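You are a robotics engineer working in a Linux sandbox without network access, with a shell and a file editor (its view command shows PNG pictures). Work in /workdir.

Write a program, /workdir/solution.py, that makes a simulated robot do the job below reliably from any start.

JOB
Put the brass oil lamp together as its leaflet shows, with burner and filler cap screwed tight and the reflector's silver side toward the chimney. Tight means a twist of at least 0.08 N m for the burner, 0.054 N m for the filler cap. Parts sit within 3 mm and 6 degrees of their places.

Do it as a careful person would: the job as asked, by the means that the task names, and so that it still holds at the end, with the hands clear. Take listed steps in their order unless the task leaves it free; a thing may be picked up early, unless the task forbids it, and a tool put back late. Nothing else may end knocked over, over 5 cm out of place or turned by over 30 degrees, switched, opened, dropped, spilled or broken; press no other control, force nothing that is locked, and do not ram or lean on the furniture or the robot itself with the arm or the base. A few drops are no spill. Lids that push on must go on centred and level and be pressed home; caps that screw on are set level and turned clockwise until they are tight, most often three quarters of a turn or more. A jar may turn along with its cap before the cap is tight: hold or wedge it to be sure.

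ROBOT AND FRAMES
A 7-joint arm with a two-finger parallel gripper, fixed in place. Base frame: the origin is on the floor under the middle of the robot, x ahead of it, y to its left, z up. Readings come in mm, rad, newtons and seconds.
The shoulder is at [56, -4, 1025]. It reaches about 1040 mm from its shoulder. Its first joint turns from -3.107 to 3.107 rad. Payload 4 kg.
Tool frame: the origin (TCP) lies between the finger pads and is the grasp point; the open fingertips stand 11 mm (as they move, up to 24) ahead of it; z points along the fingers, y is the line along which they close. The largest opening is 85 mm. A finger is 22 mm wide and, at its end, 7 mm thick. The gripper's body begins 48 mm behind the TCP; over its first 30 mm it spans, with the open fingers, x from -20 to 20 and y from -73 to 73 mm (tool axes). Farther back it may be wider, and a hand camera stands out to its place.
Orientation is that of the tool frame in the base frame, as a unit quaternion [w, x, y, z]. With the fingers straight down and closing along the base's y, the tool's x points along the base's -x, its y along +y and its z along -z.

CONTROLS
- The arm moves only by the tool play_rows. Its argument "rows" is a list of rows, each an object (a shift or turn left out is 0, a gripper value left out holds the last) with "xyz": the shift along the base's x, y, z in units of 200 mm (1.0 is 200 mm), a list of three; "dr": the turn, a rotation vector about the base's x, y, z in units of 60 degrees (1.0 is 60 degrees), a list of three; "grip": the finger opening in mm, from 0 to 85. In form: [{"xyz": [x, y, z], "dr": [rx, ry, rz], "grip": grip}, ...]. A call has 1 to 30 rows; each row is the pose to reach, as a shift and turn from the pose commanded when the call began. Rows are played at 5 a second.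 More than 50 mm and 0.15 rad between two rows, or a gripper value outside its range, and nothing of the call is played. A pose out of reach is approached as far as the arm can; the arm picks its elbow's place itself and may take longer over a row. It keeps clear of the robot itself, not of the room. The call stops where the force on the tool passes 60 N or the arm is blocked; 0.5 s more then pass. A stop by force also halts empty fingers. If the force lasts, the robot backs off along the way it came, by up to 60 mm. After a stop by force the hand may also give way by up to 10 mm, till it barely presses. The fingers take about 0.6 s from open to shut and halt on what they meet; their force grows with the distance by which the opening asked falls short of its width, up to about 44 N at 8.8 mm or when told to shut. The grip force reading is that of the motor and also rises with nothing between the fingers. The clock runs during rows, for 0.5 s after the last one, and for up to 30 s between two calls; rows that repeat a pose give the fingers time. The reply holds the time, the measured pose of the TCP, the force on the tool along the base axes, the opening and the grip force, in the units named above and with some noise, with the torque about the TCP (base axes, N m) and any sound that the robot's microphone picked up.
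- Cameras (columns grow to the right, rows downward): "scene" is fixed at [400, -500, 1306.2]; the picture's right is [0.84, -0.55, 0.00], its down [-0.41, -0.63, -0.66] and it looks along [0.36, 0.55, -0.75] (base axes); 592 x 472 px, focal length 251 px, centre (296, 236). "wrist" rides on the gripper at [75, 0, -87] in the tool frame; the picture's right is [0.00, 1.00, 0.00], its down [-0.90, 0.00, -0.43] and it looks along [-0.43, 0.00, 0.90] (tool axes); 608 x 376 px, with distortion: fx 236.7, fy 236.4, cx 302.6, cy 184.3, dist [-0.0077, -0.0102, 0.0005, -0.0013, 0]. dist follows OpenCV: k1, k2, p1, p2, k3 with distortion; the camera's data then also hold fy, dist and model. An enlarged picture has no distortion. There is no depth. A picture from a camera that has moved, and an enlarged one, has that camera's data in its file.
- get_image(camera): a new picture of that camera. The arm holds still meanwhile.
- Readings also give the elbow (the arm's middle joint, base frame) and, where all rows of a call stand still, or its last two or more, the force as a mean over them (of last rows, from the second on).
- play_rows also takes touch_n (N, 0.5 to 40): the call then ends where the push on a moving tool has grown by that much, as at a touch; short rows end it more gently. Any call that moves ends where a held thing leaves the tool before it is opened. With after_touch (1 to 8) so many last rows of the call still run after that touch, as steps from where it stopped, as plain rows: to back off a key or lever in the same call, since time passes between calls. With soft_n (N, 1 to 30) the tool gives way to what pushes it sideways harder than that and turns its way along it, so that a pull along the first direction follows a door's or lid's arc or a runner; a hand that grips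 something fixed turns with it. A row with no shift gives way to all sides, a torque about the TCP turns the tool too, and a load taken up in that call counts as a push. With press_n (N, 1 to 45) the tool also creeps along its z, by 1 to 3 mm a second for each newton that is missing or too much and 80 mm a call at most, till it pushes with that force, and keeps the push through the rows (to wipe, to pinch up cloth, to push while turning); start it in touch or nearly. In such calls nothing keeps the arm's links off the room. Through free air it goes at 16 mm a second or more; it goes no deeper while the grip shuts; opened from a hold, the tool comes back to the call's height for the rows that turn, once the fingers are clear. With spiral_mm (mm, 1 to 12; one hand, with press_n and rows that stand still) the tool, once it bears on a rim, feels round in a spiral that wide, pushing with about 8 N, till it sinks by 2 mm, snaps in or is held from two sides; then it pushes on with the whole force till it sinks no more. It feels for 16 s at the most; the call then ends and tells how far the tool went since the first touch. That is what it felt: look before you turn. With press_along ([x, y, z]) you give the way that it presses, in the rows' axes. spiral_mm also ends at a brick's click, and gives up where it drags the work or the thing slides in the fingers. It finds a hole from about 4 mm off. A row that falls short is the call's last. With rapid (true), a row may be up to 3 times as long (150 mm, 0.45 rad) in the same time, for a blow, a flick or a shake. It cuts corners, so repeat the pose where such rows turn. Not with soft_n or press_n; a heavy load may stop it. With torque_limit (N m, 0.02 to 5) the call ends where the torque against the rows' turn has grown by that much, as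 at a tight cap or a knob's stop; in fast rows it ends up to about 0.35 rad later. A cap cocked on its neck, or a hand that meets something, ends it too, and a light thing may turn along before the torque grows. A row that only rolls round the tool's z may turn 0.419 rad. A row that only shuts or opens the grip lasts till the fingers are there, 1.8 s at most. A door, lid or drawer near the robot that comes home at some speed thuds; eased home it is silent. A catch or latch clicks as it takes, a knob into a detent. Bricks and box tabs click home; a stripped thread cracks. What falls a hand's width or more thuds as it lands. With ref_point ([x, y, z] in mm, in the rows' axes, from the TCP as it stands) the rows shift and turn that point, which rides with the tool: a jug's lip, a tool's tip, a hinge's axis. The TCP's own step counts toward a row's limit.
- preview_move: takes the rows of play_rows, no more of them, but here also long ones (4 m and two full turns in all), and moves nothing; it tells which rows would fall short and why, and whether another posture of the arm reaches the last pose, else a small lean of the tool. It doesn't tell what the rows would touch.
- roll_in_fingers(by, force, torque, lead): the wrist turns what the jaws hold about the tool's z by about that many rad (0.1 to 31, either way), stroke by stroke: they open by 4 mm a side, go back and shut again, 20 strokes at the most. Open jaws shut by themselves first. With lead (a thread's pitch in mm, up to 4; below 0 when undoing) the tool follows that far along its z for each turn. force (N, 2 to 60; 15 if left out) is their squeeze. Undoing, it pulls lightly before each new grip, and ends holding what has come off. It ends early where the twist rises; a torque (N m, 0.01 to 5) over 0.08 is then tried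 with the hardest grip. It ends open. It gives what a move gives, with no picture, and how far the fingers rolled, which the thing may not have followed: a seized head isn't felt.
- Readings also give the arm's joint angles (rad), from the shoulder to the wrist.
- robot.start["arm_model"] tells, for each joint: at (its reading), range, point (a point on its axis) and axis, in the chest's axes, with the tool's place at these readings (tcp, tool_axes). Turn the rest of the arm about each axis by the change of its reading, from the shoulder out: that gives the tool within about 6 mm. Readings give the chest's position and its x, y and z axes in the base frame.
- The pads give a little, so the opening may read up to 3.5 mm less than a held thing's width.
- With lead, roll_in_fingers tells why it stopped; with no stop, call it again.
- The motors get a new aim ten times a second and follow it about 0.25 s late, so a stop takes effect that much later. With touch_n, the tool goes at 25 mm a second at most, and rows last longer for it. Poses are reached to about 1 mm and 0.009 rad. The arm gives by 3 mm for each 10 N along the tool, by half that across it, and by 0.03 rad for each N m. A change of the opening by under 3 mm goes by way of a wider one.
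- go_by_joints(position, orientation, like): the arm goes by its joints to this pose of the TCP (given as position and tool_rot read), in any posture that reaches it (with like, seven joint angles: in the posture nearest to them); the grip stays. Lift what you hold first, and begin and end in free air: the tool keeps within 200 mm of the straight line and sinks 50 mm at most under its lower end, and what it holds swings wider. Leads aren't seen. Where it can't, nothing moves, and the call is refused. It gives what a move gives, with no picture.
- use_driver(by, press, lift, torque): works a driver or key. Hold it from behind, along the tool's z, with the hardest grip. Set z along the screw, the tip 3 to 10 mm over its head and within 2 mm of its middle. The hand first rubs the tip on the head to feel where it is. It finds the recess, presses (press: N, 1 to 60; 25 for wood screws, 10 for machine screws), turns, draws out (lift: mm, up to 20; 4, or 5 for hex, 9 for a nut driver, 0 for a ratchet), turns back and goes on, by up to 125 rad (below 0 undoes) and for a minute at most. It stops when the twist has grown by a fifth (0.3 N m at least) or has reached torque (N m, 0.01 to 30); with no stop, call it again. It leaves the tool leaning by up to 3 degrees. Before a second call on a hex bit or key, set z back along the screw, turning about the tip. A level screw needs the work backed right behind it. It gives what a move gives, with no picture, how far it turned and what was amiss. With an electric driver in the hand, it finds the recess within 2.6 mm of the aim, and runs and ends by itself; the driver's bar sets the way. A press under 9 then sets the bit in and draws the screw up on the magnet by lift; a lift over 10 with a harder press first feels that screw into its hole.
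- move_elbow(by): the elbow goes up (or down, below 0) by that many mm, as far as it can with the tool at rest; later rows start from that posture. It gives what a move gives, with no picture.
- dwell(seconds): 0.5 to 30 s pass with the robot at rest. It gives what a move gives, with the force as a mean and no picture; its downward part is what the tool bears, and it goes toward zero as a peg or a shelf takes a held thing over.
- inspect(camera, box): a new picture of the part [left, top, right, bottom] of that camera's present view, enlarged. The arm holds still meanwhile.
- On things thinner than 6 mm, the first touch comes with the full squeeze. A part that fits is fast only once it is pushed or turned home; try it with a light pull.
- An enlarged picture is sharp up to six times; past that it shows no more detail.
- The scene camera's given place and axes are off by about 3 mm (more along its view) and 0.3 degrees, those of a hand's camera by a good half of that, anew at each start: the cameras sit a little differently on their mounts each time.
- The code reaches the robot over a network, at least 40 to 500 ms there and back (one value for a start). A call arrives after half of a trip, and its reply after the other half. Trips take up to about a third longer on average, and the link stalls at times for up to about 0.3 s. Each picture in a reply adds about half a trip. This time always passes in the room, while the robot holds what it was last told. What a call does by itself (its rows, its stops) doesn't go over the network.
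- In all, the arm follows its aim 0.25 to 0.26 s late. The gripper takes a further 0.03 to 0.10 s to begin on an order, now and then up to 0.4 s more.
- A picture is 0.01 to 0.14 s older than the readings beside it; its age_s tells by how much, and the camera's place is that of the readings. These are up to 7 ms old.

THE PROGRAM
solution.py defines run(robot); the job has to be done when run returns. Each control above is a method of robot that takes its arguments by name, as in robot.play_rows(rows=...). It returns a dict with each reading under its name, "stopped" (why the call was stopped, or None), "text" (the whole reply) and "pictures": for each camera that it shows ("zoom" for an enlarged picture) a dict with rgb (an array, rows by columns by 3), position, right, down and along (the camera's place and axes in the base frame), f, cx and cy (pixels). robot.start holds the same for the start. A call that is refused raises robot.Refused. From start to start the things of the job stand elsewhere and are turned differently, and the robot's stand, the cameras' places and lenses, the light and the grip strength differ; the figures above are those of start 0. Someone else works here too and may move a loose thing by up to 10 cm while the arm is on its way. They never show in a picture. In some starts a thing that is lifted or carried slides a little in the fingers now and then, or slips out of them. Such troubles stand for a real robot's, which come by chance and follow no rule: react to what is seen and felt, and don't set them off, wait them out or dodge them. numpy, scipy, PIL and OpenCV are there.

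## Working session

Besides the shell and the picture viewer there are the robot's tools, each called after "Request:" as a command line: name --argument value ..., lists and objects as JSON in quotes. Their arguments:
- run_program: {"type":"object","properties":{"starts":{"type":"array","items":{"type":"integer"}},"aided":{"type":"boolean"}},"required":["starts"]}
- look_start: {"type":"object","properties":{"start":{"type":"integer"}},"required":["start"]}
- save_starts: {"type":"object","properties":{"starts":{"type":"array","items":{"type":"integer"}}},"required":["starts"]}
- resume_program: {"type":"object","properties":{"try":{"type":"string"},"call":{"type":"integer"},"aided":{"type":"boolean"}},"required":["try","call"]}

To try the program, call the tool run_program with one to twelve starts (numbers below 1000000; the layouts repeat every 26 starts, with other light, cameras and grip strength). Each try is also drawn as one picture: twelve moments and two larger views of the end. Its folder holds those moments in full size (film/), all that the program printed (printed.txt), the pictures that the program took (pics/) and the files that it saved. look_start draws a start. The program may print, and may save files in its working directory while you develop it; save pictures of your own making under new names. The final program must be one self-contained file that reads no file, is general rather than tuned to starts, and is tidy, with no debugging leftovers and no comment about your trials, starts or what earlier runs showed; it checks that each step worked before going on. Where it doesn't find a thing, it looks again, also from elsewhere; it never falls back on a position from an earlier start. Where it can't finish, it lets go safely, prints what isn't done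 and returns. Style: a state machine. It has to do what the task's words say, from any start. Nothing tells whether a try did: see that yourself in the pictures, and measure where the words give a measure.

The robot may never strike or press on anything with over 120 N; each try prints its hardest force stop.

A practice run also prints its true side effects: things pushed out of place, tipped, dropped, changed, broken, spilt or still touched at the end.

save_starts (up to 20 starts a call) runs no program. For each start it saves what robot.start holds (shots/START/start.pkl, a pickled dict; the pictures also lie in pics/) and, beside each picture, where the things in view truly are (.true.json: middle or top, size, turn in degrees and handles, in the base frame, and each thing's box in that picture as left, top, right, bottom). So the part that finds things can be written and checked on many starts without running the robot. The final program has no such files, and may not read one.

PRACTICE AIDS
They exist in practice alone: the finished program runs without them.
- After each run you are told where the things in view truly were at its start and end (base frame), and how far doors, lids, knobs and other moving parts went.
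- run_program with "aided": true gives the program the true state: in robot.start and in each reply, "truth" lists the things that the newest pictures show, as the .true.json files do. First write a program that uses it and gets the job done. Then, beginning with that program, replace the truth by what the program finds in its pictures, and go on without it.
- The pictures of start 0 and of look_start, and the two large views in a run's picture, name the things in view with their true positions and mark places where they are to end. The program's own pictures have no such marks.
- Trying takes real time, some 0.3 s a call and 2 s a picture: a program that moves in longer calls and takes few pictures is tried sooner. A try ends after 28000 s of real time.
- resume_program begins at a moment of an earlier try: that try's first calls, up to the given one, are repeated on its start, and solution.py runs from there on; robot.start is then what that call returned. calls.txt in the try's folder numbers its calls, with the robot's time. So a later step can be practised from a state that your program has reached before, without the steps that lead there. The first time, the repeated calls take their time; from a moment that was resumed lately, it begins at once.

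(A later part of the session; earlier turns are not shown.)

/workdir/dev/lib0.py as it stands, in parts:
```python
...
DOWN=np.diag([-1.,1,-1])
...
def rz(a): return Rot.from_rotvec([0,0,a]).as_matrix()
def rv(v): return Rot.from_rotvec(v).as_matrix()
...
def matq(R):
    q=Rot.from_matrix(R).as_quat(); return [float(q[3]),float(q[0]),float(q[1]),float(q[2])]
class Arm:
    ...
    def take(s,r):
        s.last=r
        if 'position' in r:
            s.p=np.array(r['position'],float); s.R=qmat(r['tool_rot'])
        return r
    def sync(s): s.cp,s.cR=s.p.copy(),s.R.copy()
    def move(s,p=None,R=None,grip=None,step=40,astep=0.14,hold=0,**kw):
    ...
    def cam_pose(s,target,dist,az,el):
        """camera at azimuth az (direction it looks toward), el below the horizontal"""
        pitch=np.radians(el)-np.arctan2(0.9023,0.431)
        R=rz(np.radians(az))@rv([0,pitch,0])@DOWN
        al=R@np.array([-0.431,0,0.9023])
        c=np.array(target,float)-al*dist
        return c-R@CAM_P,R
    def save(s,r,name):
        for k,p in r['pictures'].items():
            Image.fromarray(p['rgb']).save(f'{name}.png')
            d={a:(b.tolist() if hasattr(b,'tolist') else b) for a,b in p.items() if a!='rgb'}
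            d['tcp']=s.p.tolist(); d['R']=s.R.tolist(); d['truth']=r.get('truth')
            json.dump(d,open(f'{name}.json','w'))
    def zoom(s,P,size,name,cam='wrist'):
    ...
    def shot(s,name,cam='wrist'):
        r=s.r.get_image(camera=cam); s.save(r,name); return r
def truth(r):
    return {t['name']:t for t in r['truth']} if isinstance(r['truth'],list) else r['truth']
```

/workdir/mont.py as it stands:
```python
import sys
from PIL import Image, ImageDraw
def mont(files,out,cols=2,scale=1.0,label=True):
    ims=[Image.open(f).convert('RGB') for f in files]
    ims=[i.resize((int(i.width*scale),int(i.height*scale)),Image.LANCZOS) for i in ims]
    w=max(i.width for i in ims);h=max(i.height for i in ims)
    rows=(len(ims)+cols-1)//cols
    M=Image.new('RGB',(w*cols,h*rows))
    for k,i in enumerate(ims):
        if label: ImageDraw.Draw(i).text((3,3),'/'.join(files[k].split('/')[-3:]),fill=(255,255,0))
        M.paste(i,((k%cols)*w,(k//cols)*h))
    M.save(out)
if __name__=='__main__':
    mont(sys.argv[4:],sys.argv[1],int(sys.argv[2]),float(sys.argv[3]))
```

Request:
run_program --starts '[5]' --aided true

```text
start 5: the program ran to its end; ended at 16 s after 17 calls; force stops 0; side effects: none; picture: runs/005_start5/film.png
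truly, at the start (base frame, mm): lamp base middle [535.0, 57.0, 777.0], turned 126.0 degrees; round wick middle [521.0, 211.0, 767.0], turned -83.0 degrees; flame dome middle [534.0, -190.0, 757.0], turned -2.0 degrees; round reflector middle [571.0, 217.0, 803.0], turned -83.0 degrees; glass chimney middle [648.0, -125.0, 822.0], turned 131.0 degrees; filler cap middle [528.0, -65.0, 747.0], turned -64.0 degrees; burner middle [441.0, -136.0, 762.0], turned 93.0 degrees; lamp parts block middle [516.0, 210.0, 751.0], turned -83.0 degrees; oil lamp leaflet middle [845.0, -11.0, 873.0], turned -101.0 degrees
truly, at the end (base frame, mm): lamp base middle [535.0, 57.0, 777.0], turned 126.0 degrees; round wick middle [521.0, 211.0, 767.0], turned -83.0 degrees; flame dome middle [534.0, -190.0, 757.0], turned -2.0 degrees; round reflector middle [571.0, 217.0, 803.0], turned -83.0 degrees; glass chimney middle [648.0, -125.0, 822.0], turned 131.0 degrees; filler cap middle [528.0, -65.0, 747.0], turned -64.0 degrees; burner middle [441.0, -136.0, 762.0], turned 93.0 degrees; blender jug middle [860.0, 535.0, 1153.0], turned 90.0 degrees; blender middle [860.0, 510.0, 975.0], turned 90.0 degrees; lamp parts block middle [516.0, 210.0, 751.0], turned -83.0 degrees; blender lid middle [860.0, 510.0, 1262.0], turned 90.0 degrees
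truly, parts that move: brown mailer left inner wall turns from 90 (shut) to 0 (open) degrees: -0 at the start, -0 to -0 on the way, -0 at the end; brown mailer left wall top turns from 90 (shut) to 0 (open) degrees: -0 at the start, -0 to -0 on the way, -0 at the end; brown mailer left outer wall turns from 90 (shut) to 0 (open) degrees: -0 at the start, -0 to -0 on the way, -0 at the end; brown mailer left front ear turns from 90 (shut) to 0 (open) degrees: -0 at the start, -0 to -0 on the way, -0 at the end; brown mailer left back ear turns from 90 (shut) to 0 (open) degrees: 0 at the start, 0 to 0 on the way, 0 at the end; brown mailer left lid wing turns from 90 (shut) to 0 (open) degrees: 0 at the start, 0 to 0 on the way, 0 at the end
refused it found no way there; nothing moved
clock: 3.7
position: [485.7, -104.2, 929.6]
tool_rot: [0.212, -0.342, 0.895, 0.192]
contact_force: [0.1, -0.7, -0.3]
ft_torque: [0.0, 0.01, 0.02]
finger_gap: 85.1
grasp_force: 0.0
joint angles: [-0.969, 1.838, -2.573, 1.794, 1.414, 2.047, 3.06]
elbow: [277.6, -343.2, 915.7]
out of reach, approached as far as the arm can: row 8 (row 8: joint 6, 7 at its end (1 is at the shoulder); short by 21.0 mm and 0.07 rad)
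joints allow a turn about the tool's z of: [6.283, 0.0]
chest position: [0.0, -0.1, 1024.9]
chest axes: [[1.0, 0.0, 0.0], [0.0, 1.0, 0.0], [0.0, 0.0, 1.0]]
refused it found no way there; nothing moved
clock: 13.3
position: [540.3, 384.5, 1058.5]
tool_rot: [0.239, 0.649, 0.717, -0.09]
contact_force: [0.5, 0.1, -0.6]
ft_torque: [0.0, 0.01, -0.02]
finger_gap: 85.1
grasp_force: 0.1
joint angles: [0.86, 1.045, -0.351, 0.257, 0.833, 2.049, 0.916]
elbow: [302.0, 273.9, 1236.6]
out of reach, approached as far as the arm can: row 16 (row 16: joint 6 at its end (1 is at the shoulder); short by 7.0 mm and 0.035 rad)
joints allow a turn about the tool's z of: [4.014, -2.094]
chest position: [0.0, -0.1, 1024.9]
chest axes: [[1.0, 0.0001, 0.0], [-0.0001, 1.0, 0.0], [0.0, 0.0, 1.0]]
```

```bash
cd /workdir; cat > dev/kin.py <<'E'
import numpy as np, pickle, json
from scipy.spatial.transform import Rotation as Rot
from scipy.optimize import least_squares
class Kin:
    def __init__(s,start):
        m=start['arm_model']; s.at=np.array(m['at']); s.rng=np.array(m['range']); s.pt=np.array(m['point']); s.ax=np.array(m['axis']); s.ax/=np.linalg.norm(s.ax,axis=1)[:,None]
        s.tcp=np.array(m['tcp']); s.Rt=np.array(m['tool_axes']).T; s.o=np.array(start['chest position'])
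    def fk(s,q):
        R=np.eye(3); t=np.zeros(3); P=[];A=[]
        for i in range(7):
            P.append(R@s.pt[i]+t+s.o); A.append(R@s.ax[i])
            Ri=Rot.from_rotvec(s.ax[i]*(q[i]-s.at[i])).as_matrix()
            t=t+R@(s.pt[i]-Ri@s.pt[i]); R=R@Ri
        return R@s.tcp+t+s.o,R@s.Rt,np.array(P),np.array(A)
    def ik(s,p,R,q0):
        q=np.array(q0,float)
        def f(q):
            a,b,_,_=s.fk(q); return np.r_[a-p,300*Rot.from_matrix(b@R.T).as_rotvec(),0.3*(q-q0)]
        r=least_squares(f,np.clip(q,s.rng[:,0]+1e-4,s.rng[:,1]-1e-4),bounds=(s.rng[:,0],s.rng[:,1]))
        return r.x,np.linalg.norm(r.fun[:6])
if __name__=='__main__':
    d=pickle.load(open('shots/0/start.pkl','rb')); K=Kin(d)
    np.set_printoptions(precision=3,suppress=True)
    p,R,P,A=K.fk(np.zeros(7)); print(p,R,P,A,sep='\n')
    for s in (1,6,20):
        e=pickle.load(open(f'shots/{s}/start.pkl','rb')); print(K.fk(e['joint angles'])[0],e['position'])
    D=np.diag([-1.,1,-1])
    for tilt in (0,10,20,30,45):
      out=[]
      for z in (750,800,850,900,950,1000,1050,1100):
        R=Rot.from_rotvec([0,-np.radians(tilt),0]).as_matrix()@Rot.from_rotvec([0,0,np.pi]).as_matrix()@D
        lo,hi=500,1100
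        for _ in range(9):
            x=(lo+hi)/2; q,e=K.ik(np.array([x,0,z]),R,np.array([0,.8,0,.8,0,1.4,0]))
            if e<0.5: lo=x
            else: hi=x
        out.append(round(lo-60))
      print(tilt,R[:,2],out)
E
python3 dev/kin.py
```

```text
[  60.012    1.212 2069.365]
[[-1. -0.  0.]
 [ 0. -1. -0.]
 [ 0. -0.  1.]]
[[  59.9      0.     896.3  ]
 [  59.964   -5.374 1024.7  ]
 [  59.89   -11.737 1235.035]
 [  59.896   -5.381 1445.482]
 [  60.003    0.999 1653.901]
 [  59.954    1.149 1759.865]
 [  60.032    1.28  1927.365]]
[[ 0.  0.  1.]
 [ 0.  1.  0.]
 [-0. -0. -1.]
 [ 0.  1. -0.]
 [-0. -0. -1.]
 [ 0.  1.  0.]
 [-0.  0. -1.]]
[ 460.35  -288.07  1042.705] [460.4, -288.5, 1042.7]
[ 457.906  -40.718 1057.035] [458.4, -40.6, 1057.2]
[ 479.298    7.3   1046.751] [479.7, 7.2, 1046.7]
0 [ 0.  0. -1.] [734, 731, 722, 712, 697, 678, 654, 624]
10 [ 0.174  0.    -0.985] [788, 785, 778, 767, 752, 734, 711, 684]
20 [ 0.342  0.    -0.94 ] [841, 838, 831, 822, 809, 792, 769, 744]
30 [ 0.5    0.    -0.866] [890, 889, 884, 876, 864, 849, 829, 804]
45 [ 0.707  0.    -0.707] [952, 954, 952, 947, 939, 928, 912, 892]
```

```bash
cd /workdir; cat > dev/t1.py <<'E'
import sys; sys.path.insert(0,'dev')
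from kin import *; from lib0 import *
d=pickle.load(open('shots/0/start.pkl','rb')); K=Kin(d)
np.set_printoptions(precision=2,suppress=True)
rng=np.random.default_rng(0)
for tgt,dist,az,el in [([659,-172,790],230,0,5),([659,-172,790],230,-20,5),([659,-172,790],230,10,10),([680,23,800],230,-90,15),([680,23,800],230,-60,15),([565,30,780],150,-30,5),([600,-420,760],180,-40,5),([600,-420,760],180,-20,5)]:
    p,R=Arm.cam_pose(None,tgt,dist,az,el)
    best=None
    for k in range(12):
        q,e=K.ik(p,R,rng.uniform(-1,1,7)*[1,1,2,0,2,2,3]+[0,.5,0,1.5,0,0,0])
        el_=K.fk(q)[2][3]
        if e<2 and (best is None or el_[2]>best[1][2]): best=(q,el_)
    print(tgt,az,el,p,best)
E
python3 dev/t1.py
```

```text
[659, -172, 790] 0 5 [ 542.92 -172.    830.45] (array([-0.67,  0.86,  0.01,  2.42,  0.64, -1.15, -3.05]), array([ 306.36, -202.41, 1299.31]))
[659, -172, 790] -20 5 [ 549.92 -132.3   830.45] (array([-0.05,  0.89,  0.17,  2.53, -0.1 , -1.28,  2.95]), array([ 386.68,  -20.24, 1289.15]))
[659, -172, 790] 10 10 [ 548.59 -191.47  840.41] (array([-0.9 ,  0.77, -0.16,  2.23,  1.02, -0.77,  3.05]), array([ 237.36, -231.14, 1328.36]))
[680, 23, 800] -90 15 [680.   130.29 859.99] (array([ 0.57,  1.35,  0.21,  0.41, -2.59, -1.81, -2.03]), array([ 408.7 ,  216.54, 1117.37]))
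[680, 23, 800] -60 15 [626.36 115.91 859.99] (array([0.66, 0.9 , 0.07, 1.46, 0.93, 1.11, 0.9 ]), array([ 324.71,  197.9 , 1285.16]))
[565, 30, 780] -30 5 [533.49  48.19 813.48] (array([ 0.68,  0.91,  0.05,  2.33,  2.03,  1.04, -0.11]), array([ 321.6 ,  203.81, 1283.75]))
[600, -420, 760] -40 5 [ 549.24 -377.4   796.09] (array([-0.66,  0.96, -0.05,  2.16,  3.05,  1.02,  0.05]), array([ 327.31, -216.53, 1267.06]))
[600, -420, 760] -20 5 [ 537.73 -397.34  796.09] (array([-0.84,  0.96,  0.13,  2.07, -2.49,  1.01, -0.18]), array([ 287.24, -260.73, 1264.43]))
```

```bash
cd /workdir; (sed -n '1,/^if __name__/p' dev/kin.py | head -n -1) > dev/kin0.py; cat > dev/e2.py <<'E'
def run(robot):
    a=Arm(robot); K=Kin(robot.start)
    T=truth(robot.start)
    C={k.split()[-1]:np.array(v['centre']) for k,v in T.items()}
    def go(p,R,like):
        try:
            r=a.take(robot.go_by_joints(position=list(map(float,p)),orientation=matq(R),like=like)); a.sync()
            print(r['position'],r['joint angles'],r['stopped']); return True
        except robot.Refused as e: print('refused',e)
    p,R=a.cam_pose([600,-420,760],180,-25,6)
    if go(p+[0,0,230],R,[-0.84,0.5,0.13,1.9,-2.49,1.01,-0.18]):
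        r=a.move(p+[-30,0,0],R); print(r['text'])
        a.shot('side')
        for k,sz in (('dome',50),('cap',30),('chimney',200)):
            a.zoom(C[k],sz,'s_'+k)
        a.move(a.cp+[0,0,230])
    p,R=a.cam_pose([659,-172,790],230,-25,6)
    if go(p+[0,0,200],R,[0.3,0.6,0.05,2.1,2.3,1.04,-0.11]):
        r=a.move(p,R); print(r['text'])
        a.zoom(C['base'],100,'s_base')
        a.zoom(C['chimney'],200,'s_chimney2')
        a.move(a.cp+[0,0,100])
    p,R=a.cam_pose([565,30,780],190,-40,6)
    a.move(p+[0,0,100],R); r=a.move(p,R); print(r['text'])
    a.zoom(C['burner'],60,'s_burner');a.zoom(C['wick'],60,'s_wick');a.zoom(C['reflector'],130,'s_reflector')
    a.move(a.cp+[0,0,130])
    p,R=a.cam_pose([680,23,800],230,-75,22)
    a.move(p+[0,0,80],R); r=a.move(p,R); print(r['text'])
    a.zoom(C['reflector'],130,'t_reflector'); a.zoom(C['wick'],60,'t_wick')
E
cat dev/lib0.py dev/kin0.py dev/e2.py > solution.py
```

```text
(no output)
```

Request:
run_program --starts '[0]' --aided true

```text
start 0: the program ran to its end; ended at 44 s after 22 calls; force stops 0; side effects: none; picture: runs/006_start0/film.png
truly, at the start (base frame, mm): lamp base middle [659.0, -172.0, 777.0], turned -73.0 degrees; round wick middle [630.0, 26.0, 767.0], turned -94.0 degrees; flame dome middle [583.0, -472.0, 757.0], turned 56.0 degrees; round reflector middle [680.0, 23.0, 803.0], turned -94.0 degrees; glass chimney middle [641.0, -304.0, 822.0], turned -102.0 degrees; filler cap middle [661.0, -370.0, 747.0], turned -9.0 degrees; burner middle [565.0, 30.0, 775.0], turned -94.0 degrees; lamp parts block middle [625.0, 27.0, 751.0], turned -94.0 degrees
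truly, at the end (base frame, mm): lamp base middle [659.0, -172.0, 777.0], turned -73.0 degrees; round wick middle [630.0, 26.0, 767.0], turned -94.0 degrees; flame dome middle [583.0, -472.0, 757.0], turned 56.0 degrees; round reflector middle [680.0, 23.0, 803.0], turned -94.0 degrees; glass chimney middle [641.0, -304.0, 822.0], turned -102.0 degrees; filler cap middle [661.0, -370.0, 747.0], turned -9.0 degrees; burner middle [565.0, 30.0, 775.0], turned -94.0 degrees; lamp parts block middle [625.0, 27.0, 751.0], turned -94.0 degrees; blender middle [960.0, 310.0, 975.0], turned 90.0 degrees; blender jug middle [960.0, 335.0, 1153.0], turned 90.0 degrees
truly, parts that move: brown mailer left inner wall turns from 90 (shut) to 0 (open) degrees: -0 at the start, -0 to -0 on the way, -0 at the end; brown mailer left wall top turns from 90 (shut) to 0 (open) degrees: -0 at the start, -0 to -0 on the way, -0 at the end; brown mailer left front ear turns from 90 (shut) to 0 (open) degrees: -0 at the start, -0 to -0 on the way, -0 at the end; brown mailer left outer wall turns from 90 (shut) to 0 (open) degrees: -0 at the start, -0 to -0 on the way, -0 at the end; brown mailer left back ear turns from 90 (shut) to 0 (open) degrees: 0 at the start, 0 to 0 on the way, 0 at the end; brown mailer left lid wing turns from 90 (shut) to 0 (open) degrees: 0 at the start, 0 to 0 on the way, 0 at the end; brown mailer back wall turns from 90 (shut) to 0 (open) degrees: -0 at the start, -0 to -0 on the way, -0 at the end; brown mailer front wall turns from 90 (shut) to 0 (open) degrees: 0 at the start, 0 to 0 on the way, 0 at the end
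[540.5, -392.0, 1026.6] [-0.876, 0.374, -0.019, 2.007, -2.091, 0.412, -0.775] None
clock: 11.8
position: [512.3, -392.8, 797.0]
tool_rot: [0.477, 0.189, 0.852, -0.105]
contact_force: [-0.5, -0.2, -0.2]
ft_torque: [-0.03, 0.0, 0.02]
finger_gap: 85.2
grasp_force: 0.0
joint angles: [-0.75, 0.949, 0.236, 2.166, -2.585, 1.079, -0.216]
elbow: [308.1, -236.2, 1271.9]
joints allow a turn about the tool's z of: [3.84, -5.061]
chest position: [-0.1, 0.0, 1024.7]
chest axes: [[1.0, 0.0, 0.0], [0.0, 1.0, 0.0], [0.0, 0.0, 1.0]]
[554.1, -123.7, 1033.0] [0.052, 0.143, 0.112, 2.33, 2.33, 0.44, 0.541] None
clock: 31.3
position: [555.7, -122.2, 832.5]
tool_rot: [0.476, 0.188, 0.852, -0.105]
contact_force: [0.6, 0.8, -1.3]
ft_torque: [-0.01, -0.07, 0.02]
finger_gap: 85.2
grasp_force: 0.0
joint angles: [-0.091, 0.848, -0.058, 2.48, 2.77, 1.208, -0.031]
elbow: [372.9, -33.3, 1303.0]
joints allow a turn about the tool's z of: [4.538, -3.665]
chest position: [-0.1, 0.0, 1024.7]
chest axes: [[1.0, 0.0, 0.0], [0.0, 1.0, 0.0], [0.0, 0.0, 1.0]]
clock: 37.4
position: [507.6, 76.5, 819.0]
tool_rot: [0.46, 0.295, 0.821, -0.167]
contact_force: [0.2, -0.2, -1.3]
ft_torque: [0.01, 0.02, -0.01]
finger_gap: 85.2
grasp_force: 0.0
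joint angles: [0.791, 0.876, 0.009, 2.189, 1.614, 1.011, 0.093]
elbow: [291.8, 225.8, 1292.2]
joints allow a turn about the tool's z of: [3.142, -2.967]
chest position: [-0.1, 0.0, 1024.7]
chest axes: [[1.0, 0.0, 0.0], [0.0, 1.0, 0.0], [0.0, 0.0, 1.0]]
clock: 43.5
position: [654.2, 119.3, 874.1]
tool_rot: [0.289, 0.566, 0.74, -0.22]
contact_force: [-0.5, -0.4, 0.7]
ft_torque: [0.01, 0.02, 0.0]
finger_gap: 85.2
grasp_force: 0.1
joint angles: [0.524, 0.995, -0.028, 1.084, 0.752, 1.379, 1.023]
elbow: [366.3, 172.7, 1252.6]
joints allow a turn about the tool's z of: [5.061, -2.094]
chest position: [-0.1, 0.0, 1024.7]
chest axes: [[1.0, 0.0, 0.0], [0.0, 1.0, 0.0], [0.0, 0.0, 1.0]]
```

```bash
cd /workdir; python3 mont.py m.png 3 1 runs/006_start0/{s_dome,s_cap,s_chimney2,s_base,s_burner,s_wick,s_reflector,t_reflector,t_wick}.png
```

```text
(no output)
```

View /workdir/m.png

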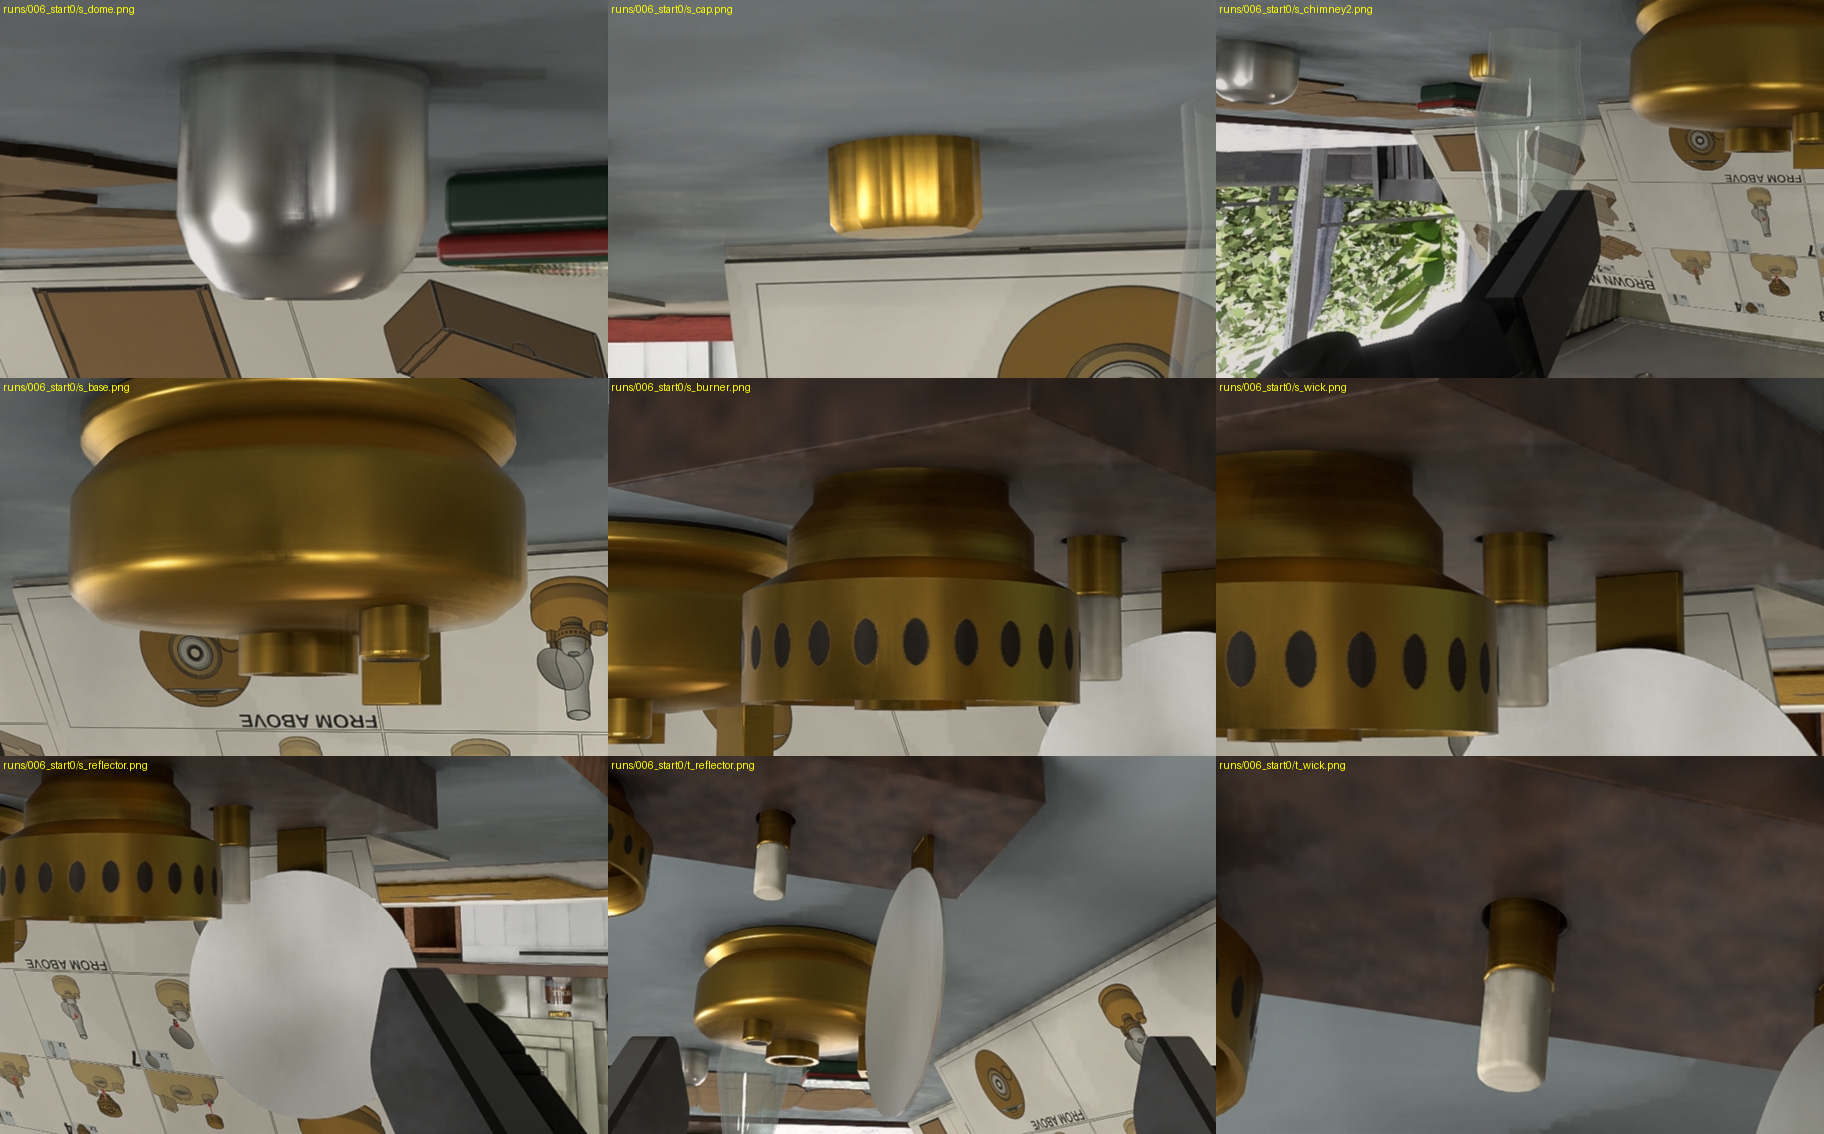

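```bash
cd /workdir; cat > dev/viz.py <<'E'
import numpy as np, json, cv2
from PIL import Image
def load(n):
    d=json.load(open(n+'.json')); d={k:(np.array(v) if isinstance(v,list) and k!='truth' else v) for k,v in d.items()}
    d['rgb']=np.array(Image.open(n+'.png').convert('RGB')); return d
def proj(d,P):
    v=np.asarray(P,float)-d['position']; z=v@d['along']; x=v@d['right']/z; y=v@d['down']/z
    if 'dist' in d:
        k1,k2,p1,p2,k3=d['dist']; r2=x*x+y*y; g=1+k1*r2+k2*r2*r2
        x,y=x*g+2*p1*x*y+p2*(r2+2*x*x),y*g+p1*(r2+2*y*y)+2*p2*x*y
    return np.stack([d['cx']+d['f']*x,d['cy']+d.get('fy',d['f'])*y],-1)
def plane(d,o,u,v,ur,vr,s,grid=5,gain=1.3):
    U=np.arange(ur[0],ur[1],1/s); V=np.arange(vr[1],vr[0],-1/s)
    P=np.array(o,float)+U[None,:,None]*np.array(u)+V[:,None,None]*np.array(v)
    q=proj(d,P).astype(np.float32)-0.5
    im=cv2.remap(d['rgb'],q[...,0],q[...,1],cv2.INTER_CUBIC); im=np.clip(im*gain,0,255).astype(np.uint8)
    ov=im.copy()
    for a in range(int(np.ceil(ur[0]/grid))*grid,int(ur[1]),grid):
        x=int(round((a-ur[0])*s)); cv2.line(ov,(x,0),(x,im.shape[0]),(0,255,255),1)
    for a in range(int(np.ceil(vr[0]/grid))*grid,int(vr[1]),grid):
        y=int(round((vr[1]-a)*s)); cv2.line(ov,(0,y),(im.shape[1],y),(0,255,255),1)
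    im=cv2.addWeighted(im,.75,ov,.25,0)
    for a in range(int(np.ceil(ur[0]/grid/2))*grid*2,int(ur[1]),grid*2): cv2.putText(im,str(a),(int((a-ur[0])*s)-6,12),0,.4,(255,255,255),1)
    for a in range(int(np.ceil(vr[0]/grid/2))*grid*2,int(vr[1]),grid*2): cv2.putText(im,str(a),(0,int((vr[1]-a)*s)+4),0,.4,(255,255,255),1)
    return im
def side(n,c,ur,vr,s,grid=5):
    d=load(n); v=np.array(c[:2])-d['position'][:2]; v/=np.linalg.norm(v)
    return plane(d,c,[v[1],-v[0],0],[0,0,1],ur,vr,s,grid)
def cat(ims,out,cols=3):
    h=max(i.shape[0] for i in ims); w=max(i.shape[1] for i in ims); rows=(len(ims)+cols-1)//cols
    M=np.zeros((h*rows,w*cols,3),np.uint8)
    for k,i in enumerate(ims): M[k//cols*h:k//cols*h+i.shape[0],k%cols*w:k%cols*w+i.shape[1]]=i
    Image.fromarray(M).save(out)
E
python3 - <<'E'
import sys; sys.path.insert(0,'dev')
from viz import *
r='runs/006_start0/'
cat([side(r+'s_dome',[583,-472,740],(-25,25),(-5,40),11),side(r+'s_burner',[565,30,753],(-32,32),(0,52),9.5),side(r+'s_base',[659,-172,740],(-65,65),(-10,85),4.7),
side(r+'s_chimney',[641,-304,740],(-45,45),(-10,175),3,10),side(r+'s_wick',[630,26,744],(-25,25),(10,55),11),side(r+'t_reflector',[680,23,745],(-50,50),(0,125),4.4)],'m.png')
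E
```

```text
(no output)
```

View /workdir/m.png

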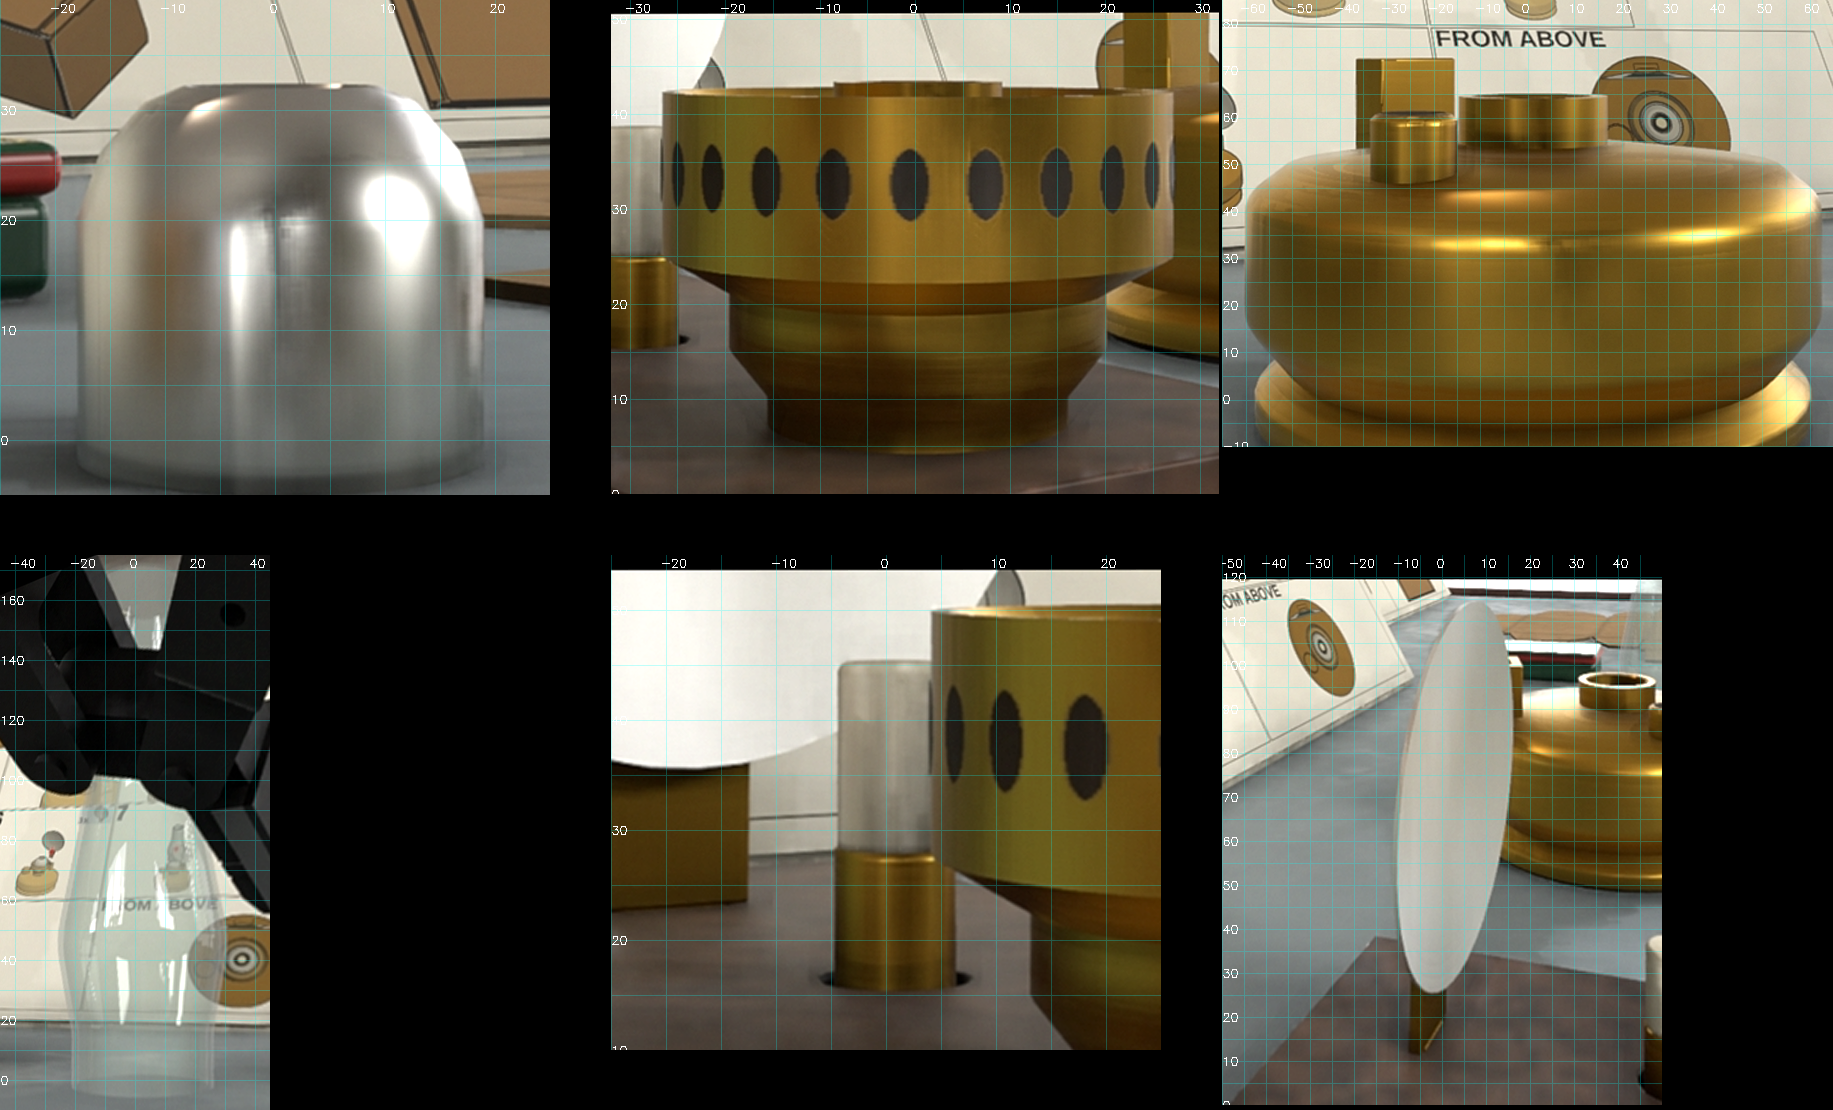

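```bash
cd /workdir; python3 - <<'E'
import sys; sys.path.insert(0,'dev')
from viz import *
r='runs/004_start0/'
a=np.radians(-73); u=[np.cos(a),np.sin(a),0]; v=[-np.sin(a),np.cos(a),0]
d=load(r+'base_top'); print(d['position'],d['along'])
b=load(r+'burner_top')
l=load(r+'leaf5')
im=cv2.resize(l['rgb'][150:355,85:290],None,fx=2.9,fy=2.9,interpolation=cv2.INTER_CUBIC)
cat([plane(d,[659,-172,806],u,v,(-20,20),(-20,20),14,gain=2),plane(d,[659,-172,804],u,v,(-60,-20),(-30,10),14,gain=2),plane(d,[659,-172,814],u,v,(-20,20),(30,70),14,gain=2),
plane(b,[565,30,797],[1,0,0],[0,1,0],(-30,30),(-30,30),10,gain=2.5),im, cv2.resize(np.array(Image.open('runs/006_start0/film/03_13s.png' if 0 else sorted(__import__('glob').glob('runs/006_start0/film/*'))[-1]).convert('RGB')),None,fx=1,fy=1)],'m.png')
E
```

```text
[ 586.7 -142.7 1057.6] [ 0.1818  0.0021 -0.9833]
```

View /workdir/m.png

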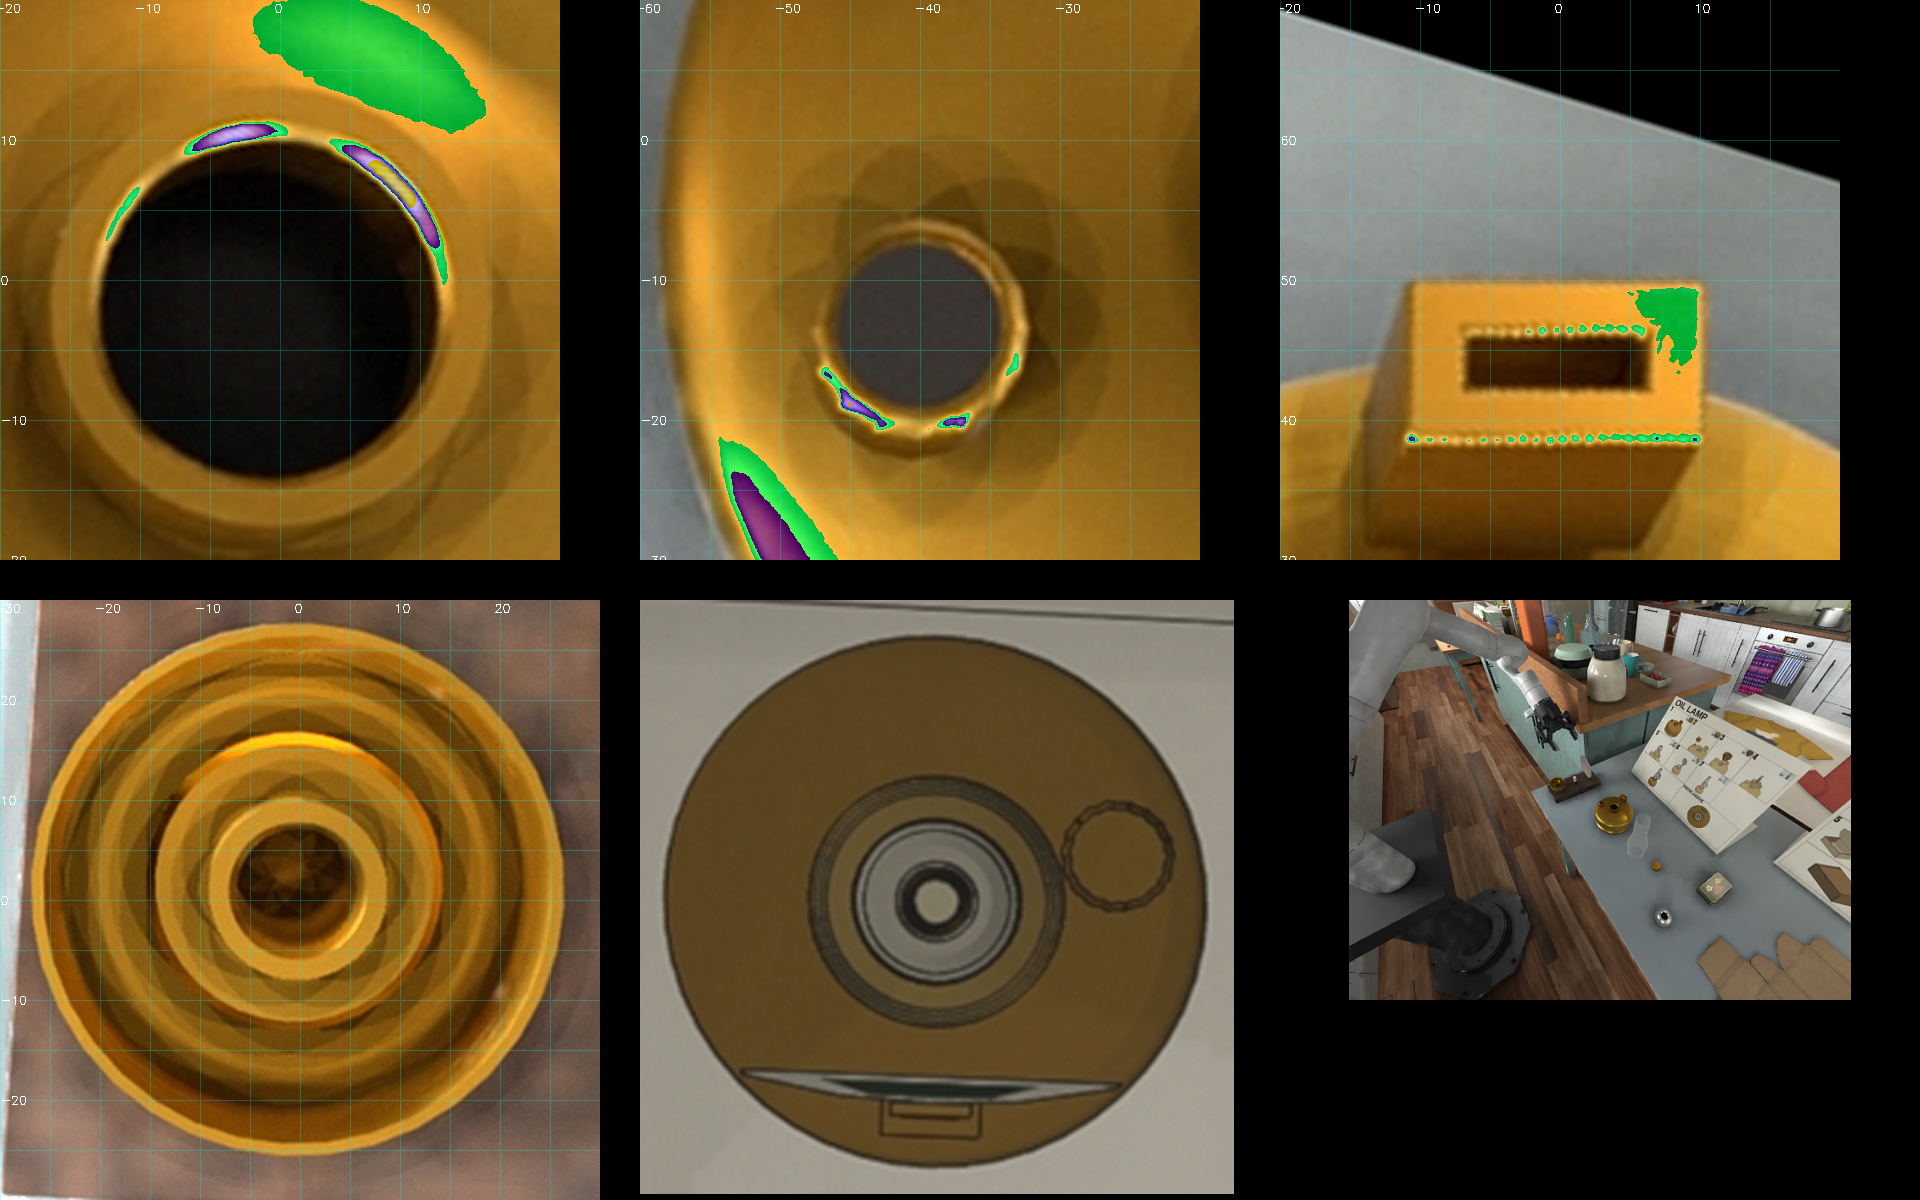

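```bash
cd /workdir; sed -i 's/im=np.clip(im\*gain,0,255)/im=np.clip(im*float(gain),0,255)/' dev/viz.py; cat > dev/lib1.py <<'E'
def toolR(p,roll=0.,lean=0.):
    """roll 0: camera outward. lean about tool y, camera side up"""
    az=np.arctan2(p[1],p[0]-60)
    return rz(az+roll)@rv([0,-lean,0])@rz(np.pi)@DOWN
def brief(r,tag=''):
    keys=('clock','position','contact_force','ft_torque','finger_gap','grasp_force','joint angles')
    ex={k:v for k,v in r.items() if k not in keys+('text','truth','pictures','tool_rot','elbow','chest position','chest axes',"joints allow a turn about the tool's z of") and v is not None}
    extra=[l for l in r['text'].split('\n') if l.split(':')[0] not in r]
    print(tag,r.get('clock'),r.get('position'),'F',r.get('contact_force'),'T',r.get('ft_torque'),'gap',r.get('finger_gap'),r.get('grasp_force'),'j7',r.get('joint angles',[0])[-1],ex,extra)
class Arm2(Arm):
    def play(s,steps,**kw):
        rows=[dict(xyz=(np.array(d,float)/200).tolist(),dr=(np.array(w,float)/(np.pi/3)).tolist(),grip=s.grip) for d,w in steps]
        return s.take(s.r.play_rows(rows=rows,**kw))
    def rel(s,d=(0,0,0),w=(0,0,0),step=35,astep=0.13,hold=1,grip=None,**kw):
        if grip is not None: s.grip=grip
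        d=np.array(d,float); w=np.array(w,float)
        n=int(max(1,np.ceil(np.linalg.norm(d)/step),np.ceil(np.linalg.norm(w)/astep))); k=0
        while k<n:
            m=min(30-hold,n-k); st=[(d*i/n,w*i/n) for i in range(1,m+1)]; k+=m
            if k==n: st+=[st[-1]]*hold
            r=s.play(st,**kw)
            if r['stopped']: break
        return r
    def to(s,p=None,R=None,fine=0,**kw):
        p=s.p.copy() if p is None else np.array(p,float); R=s.R.copy() if R is None else R
        for i in range(fine+1):
            d=p-s.p; w=Rot.from_matrix(R@s.R.T).as_rotvec()
            if i and np.linalg.norm(d)<0.25 and np.linalg.norm(w)<0.003: break
            r=s.rel(d,w,**kw)
            if r['stopped']: print('STOP',r['stopped']); break
        return r
    def roll_to(s,p,roll,lean=0.):
        j7=s.last['joint angles'][6]
        s.rel(w=[0,0,roll-j7],astep=0.14)
        return s.to(p,toolR(p,roll,lean),fine=1)
    def things(s,r=None):
        r=r or s.r.get_image(camera='scene')
        return {t['name'].split()[-1]:t for t in r['truth'] if 'size' in t}
    def tell(s,*names):
        T=s.things()
        for n in names:
            t=T.get(n); print('   ',n,t and (t['centre'],t['yaw'],t['tilt'],t['foot_top_z']))
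E
cat > dev/e3.py <<'E'
def run(robot):
    a=Arm2(robot); T=a.things(robot.start)
    B=np.array(T['base']['centre']); by=np.radians(T['base']['yaw'])
    p=np.array([520,-250,1050.])
    brief(a.roll_to(p,0))
    brief(a.take(robot.go_by_joints(position=p.tolist(),orientation=matq(toolR(p)),like=[0.4*-1,0.5,0,1.4,0,1.3,0])));print(a.last['joint angles'])
    a.zoom(a.p+[0,0,80],260,'hand','scene')
    p=np.array([500,-250,775.]); brief(a.to(p,toolR(p),fine=2))
    a.zoom(a.p+[0,0,80],260,'hand2','scene')
    for g in (85,55,25,0):
        a.rel(grip=g,hold=3)
        r=a.rel([0,0,-35],step=1.5,touch_n=2); brief(r,f'touch {g}')
        a.to(p)
    a.to([500,-250,960],grip=45)
    c=np.array(T['cap']['centre'],float)
    R=toolR(c,-1.0)
    a.to([c[0],c[1],980],R); brief(a.to([c[0],c[1],800],R,fine=1));brief(a.to([c[0],c[1],766],R,fine=2))
    brief(a.rel(grip=0,hold=3),'grip')
    brief(a.to([c[0],c[1],800]),'lift'); a.tell('cap')
    a.shot('held'); a.zoom(a.p-[0,0,15],50,'heldz')
    a.to([c[0],c[1],980])
    F=B+rz(by)@[-39.4,-11.4,0]; print(F)
    a.roll_to([F[0],F[1],980],2.6); R=a.R
    brief(a.to([F[0],F[1],834],toolR(F,2.6),fine=2)); a.zoom(a.p-[0,0,25],70,'over')
    brief(a.rel([0,0,-20],step=1,touch_n=3),'touch'); a.tell('cap','base')
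    for i in range(6):
        brief(a.rel(w=[0,0,-0.85],astep=0.1,press_n=6,torque_limit=0.08),'turn'); a.tell('cap','base')
        if a.last['stopped']: break
    a.zoom(a.p-[0,0,25],70,'done')
E
cat dev/lib0.py dev/lib1.py dev/e3.py > solution.py
```

```text
(no output)
```

Request:
run_program --starts '[0]' --aided true

```text
start 0: the program ran to its end; ended at 86 s after 54 calls; force stops 1, the hardest at 92 N; side effects: oil lamp font is still touched; picture: runs/007_start0/film.png
truly, at the start (base frame, mm): lamp base middle [659.0, -172.0, 777.0], turned -73.0 degrees; round wick middle [630.0, 26.0, 767.0], turned -94.0 degrees; flame dome middle [583.0, -472.0, 757.0], turned 56.0 degrees; round reflector middle [680.0, 23.0, 803.0], turned -94.0 degrees; glass chimney middle [641.0, -304.0, 822.0], turned -102.0 degrees; filler cap middle [661.0, -370.0, 747.0], turned -9.0 degrees; burner middle [565.0, 30.0, 775.0], turned -94.0 degrees; lamp parts block middle [625.0, 27.0, 751.0], turned -94.0 degrees
truly, at the end (base frame, mm): lamp base middle [659.0, -172.0, 777.0], turned -73.0 degrees; round wick middle [630.0, 26.0, 767.0], turned -94.0 degrees; flame dome middle [583.0, -472.0, 757.0], turned 56.0 degrees; round reflector middle [680.0, 23.0, 803.0], turned -94.0 degrees; glass chimney middle [642.0, -304.0, 822.0], turned -98.0 degrees; filler cap middle [661.0, -370.0, 747.0], turned -9.0 degrees; burner middle [565.0, 30.0, 775.0], turned -94.0 degrees; lamp parts block middle [625.0, 27.0, 751.0], turned -94.0 degrees; oil lamp leaflet middle [939.0, -235.0, 873.0], turned -93.0 degrees; painted rose tin middle [740.0, -495.0, 751.0], turned 0.0 degrees
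truly, parts that move: brown mailer left inner wall turns from 90 (shut) to 0 (open) degrees: -0 at the start, -0 to -0 on the way, -0 at the end; brown mailer left wall top turns from 90 (shut) to 0 (open) degrees: -0 at the start, -0 to -0 on the way, -0 at the end; brown mailer left front ear turns from 90 (shut) to 0 (open) degrees: -0 at the start, -0 to -0 on the way, -0 at the end; brown mailer left outer wall turns from 90 (shut) to 0 (open) degrees: -0 at the start, -0 to -0 on the way, -0 at the end; brown mailer left back ear turns from 90 (shut) to 0 (open) degrees: 0 at the start, 0 to 0 on the way, 0 at the end; brown mailer left lid wing turns from 90 (shut) to 0 (open) degrees: 0 at the start, 0 to 0 on the way, 0 at the end; brown mailer back wall turns from 90 (shut) to 0 (open) degrees: -0 at the start, -0 to -0 on the way, -0 at the end
 747.0], -9.0, 0, [740.0, 755.0])
    base ([659.0, -172.0, 777.0], -73.0, 0, [740.0, 814.0])
turn 78.9 [636.9, -138.4, 827.9] F [-1.1, -0.8, 6.0] T [0.01, 0.05, -0.01] gap 0.0 33.7 j7 -3.07 {'out of reach, approached as far as the arm can': 'row 2 (row 2: joint 7 at its end (1 is at the shoulder); short by 0.0 mm and 0.07 rad)', 'stops so far': '1, the hardest at 92 N'} []
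    cap ([661.0, -370.0, 747.0], -9.0, 0, [740.0, 755.0])
    base ([659.0, -172.0, 777.0], -73.0, 0, [740.0, 814.0])
turn 80.3 [637.0, -137.9, 827.9] F [-1.2, -0.1, 5.5] T [0.01, 0.03, -0.01] gap 0.0 34.0 j7 -3.061 {'out of reach, approached as far as the arm can': 'row 1 (row 1: joint 7 at its end (1 is at the shoulder); short by 0.0 mm and 0.087 rad)', 'stops so far': '1, the hardest at 92 N'} []
    cap ([661.0, -370.0, 747.0], -9.0, 0, [740.0, 755.0])
    base ([659.0, -172.0, 777.0], -73.0, 0, [740.0, 814.0])
turn 81.6 [637.0, -137.9, 827.9] F [-0.8, 0.8, 4.9] T [0.01, 0.03, 0.0] gap 0.0 34.3 j7 -3.061 {'out of reach, approached as far as the arm can': 'row 1 (row 1: joint 7 at its end (1 is at the shoulder); short by 0.0 mm and 0.087 rad)', 'stops so far': '1, the hardest at 92 N'} []
    cap ([661.0, -370.0, 747.0], -9.0, 0, [740.0, 755.0])
    base ([659.0, -172.0, 777.0], -73.0, 0, [740.0, 814.0])
turn 82.9 [637.0, -137.9, 827.9] F [-1.4, -0.7, 5.3] T [0.02, 0.01, 0.0] gap 0.0 33.7 j7 -3.061 {'out of reach, approached as far as the arm can': 'row 1 (row 1: joint 7 at its end (1 is at the shoulder); short by 0.0 mm and 0.087 rad)', 'stops so far': '1, the hardest at 92 N'} []
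    cap ([661.0, -370.0, 747.0], -9.0, 0, [740.0, 755.0])
    base ([659.0, -172.0, 777.0], -73.0, 0, [740.0, 814.0])
turn 84.2 [637.0, -137.9, 827.9] F [-0.1, 0.5, 5.8] T [0.0, 0.01, 0.02] gap 0.0 33.7 j7 -3.061 {'out of reach, approached as far as the arm can': 'row 1 (row 1: joint 7 at its end (1 is at the shoulder); short by 0.0 mm and 0.087 rad)', 'stops so far': '1, the hardest at 92 N'} []
    cap ([661.0, -370.0, 747.0], -9.0, 0, [740.0, 755.0])
    base ([659.0, -172.0, 777.0], -73.0, 0, [740.0, 814.0])
turn 85.5 [637.0, -137.9, 827.9] F [0.2, 0.2, 4.2] T [0.03, 0.01, -0.02] gap 0.0 34.0 j7 -3.061 {'out of reach, approached as far as the arm can': 'row 1 (row 1: joint 7 at its end (1 is at the shoulder); short by 0.0 mm and 0.087 rad)', 'stops so far': '1, the hardest at 92 N'} []
    cap ([661.0, -370.0, 747.0], -9.0, 0, [740.0, 755.0])
    base ([659.0, -172.0, 777.0], -73.0, 0, [740.0, 814.0])
```

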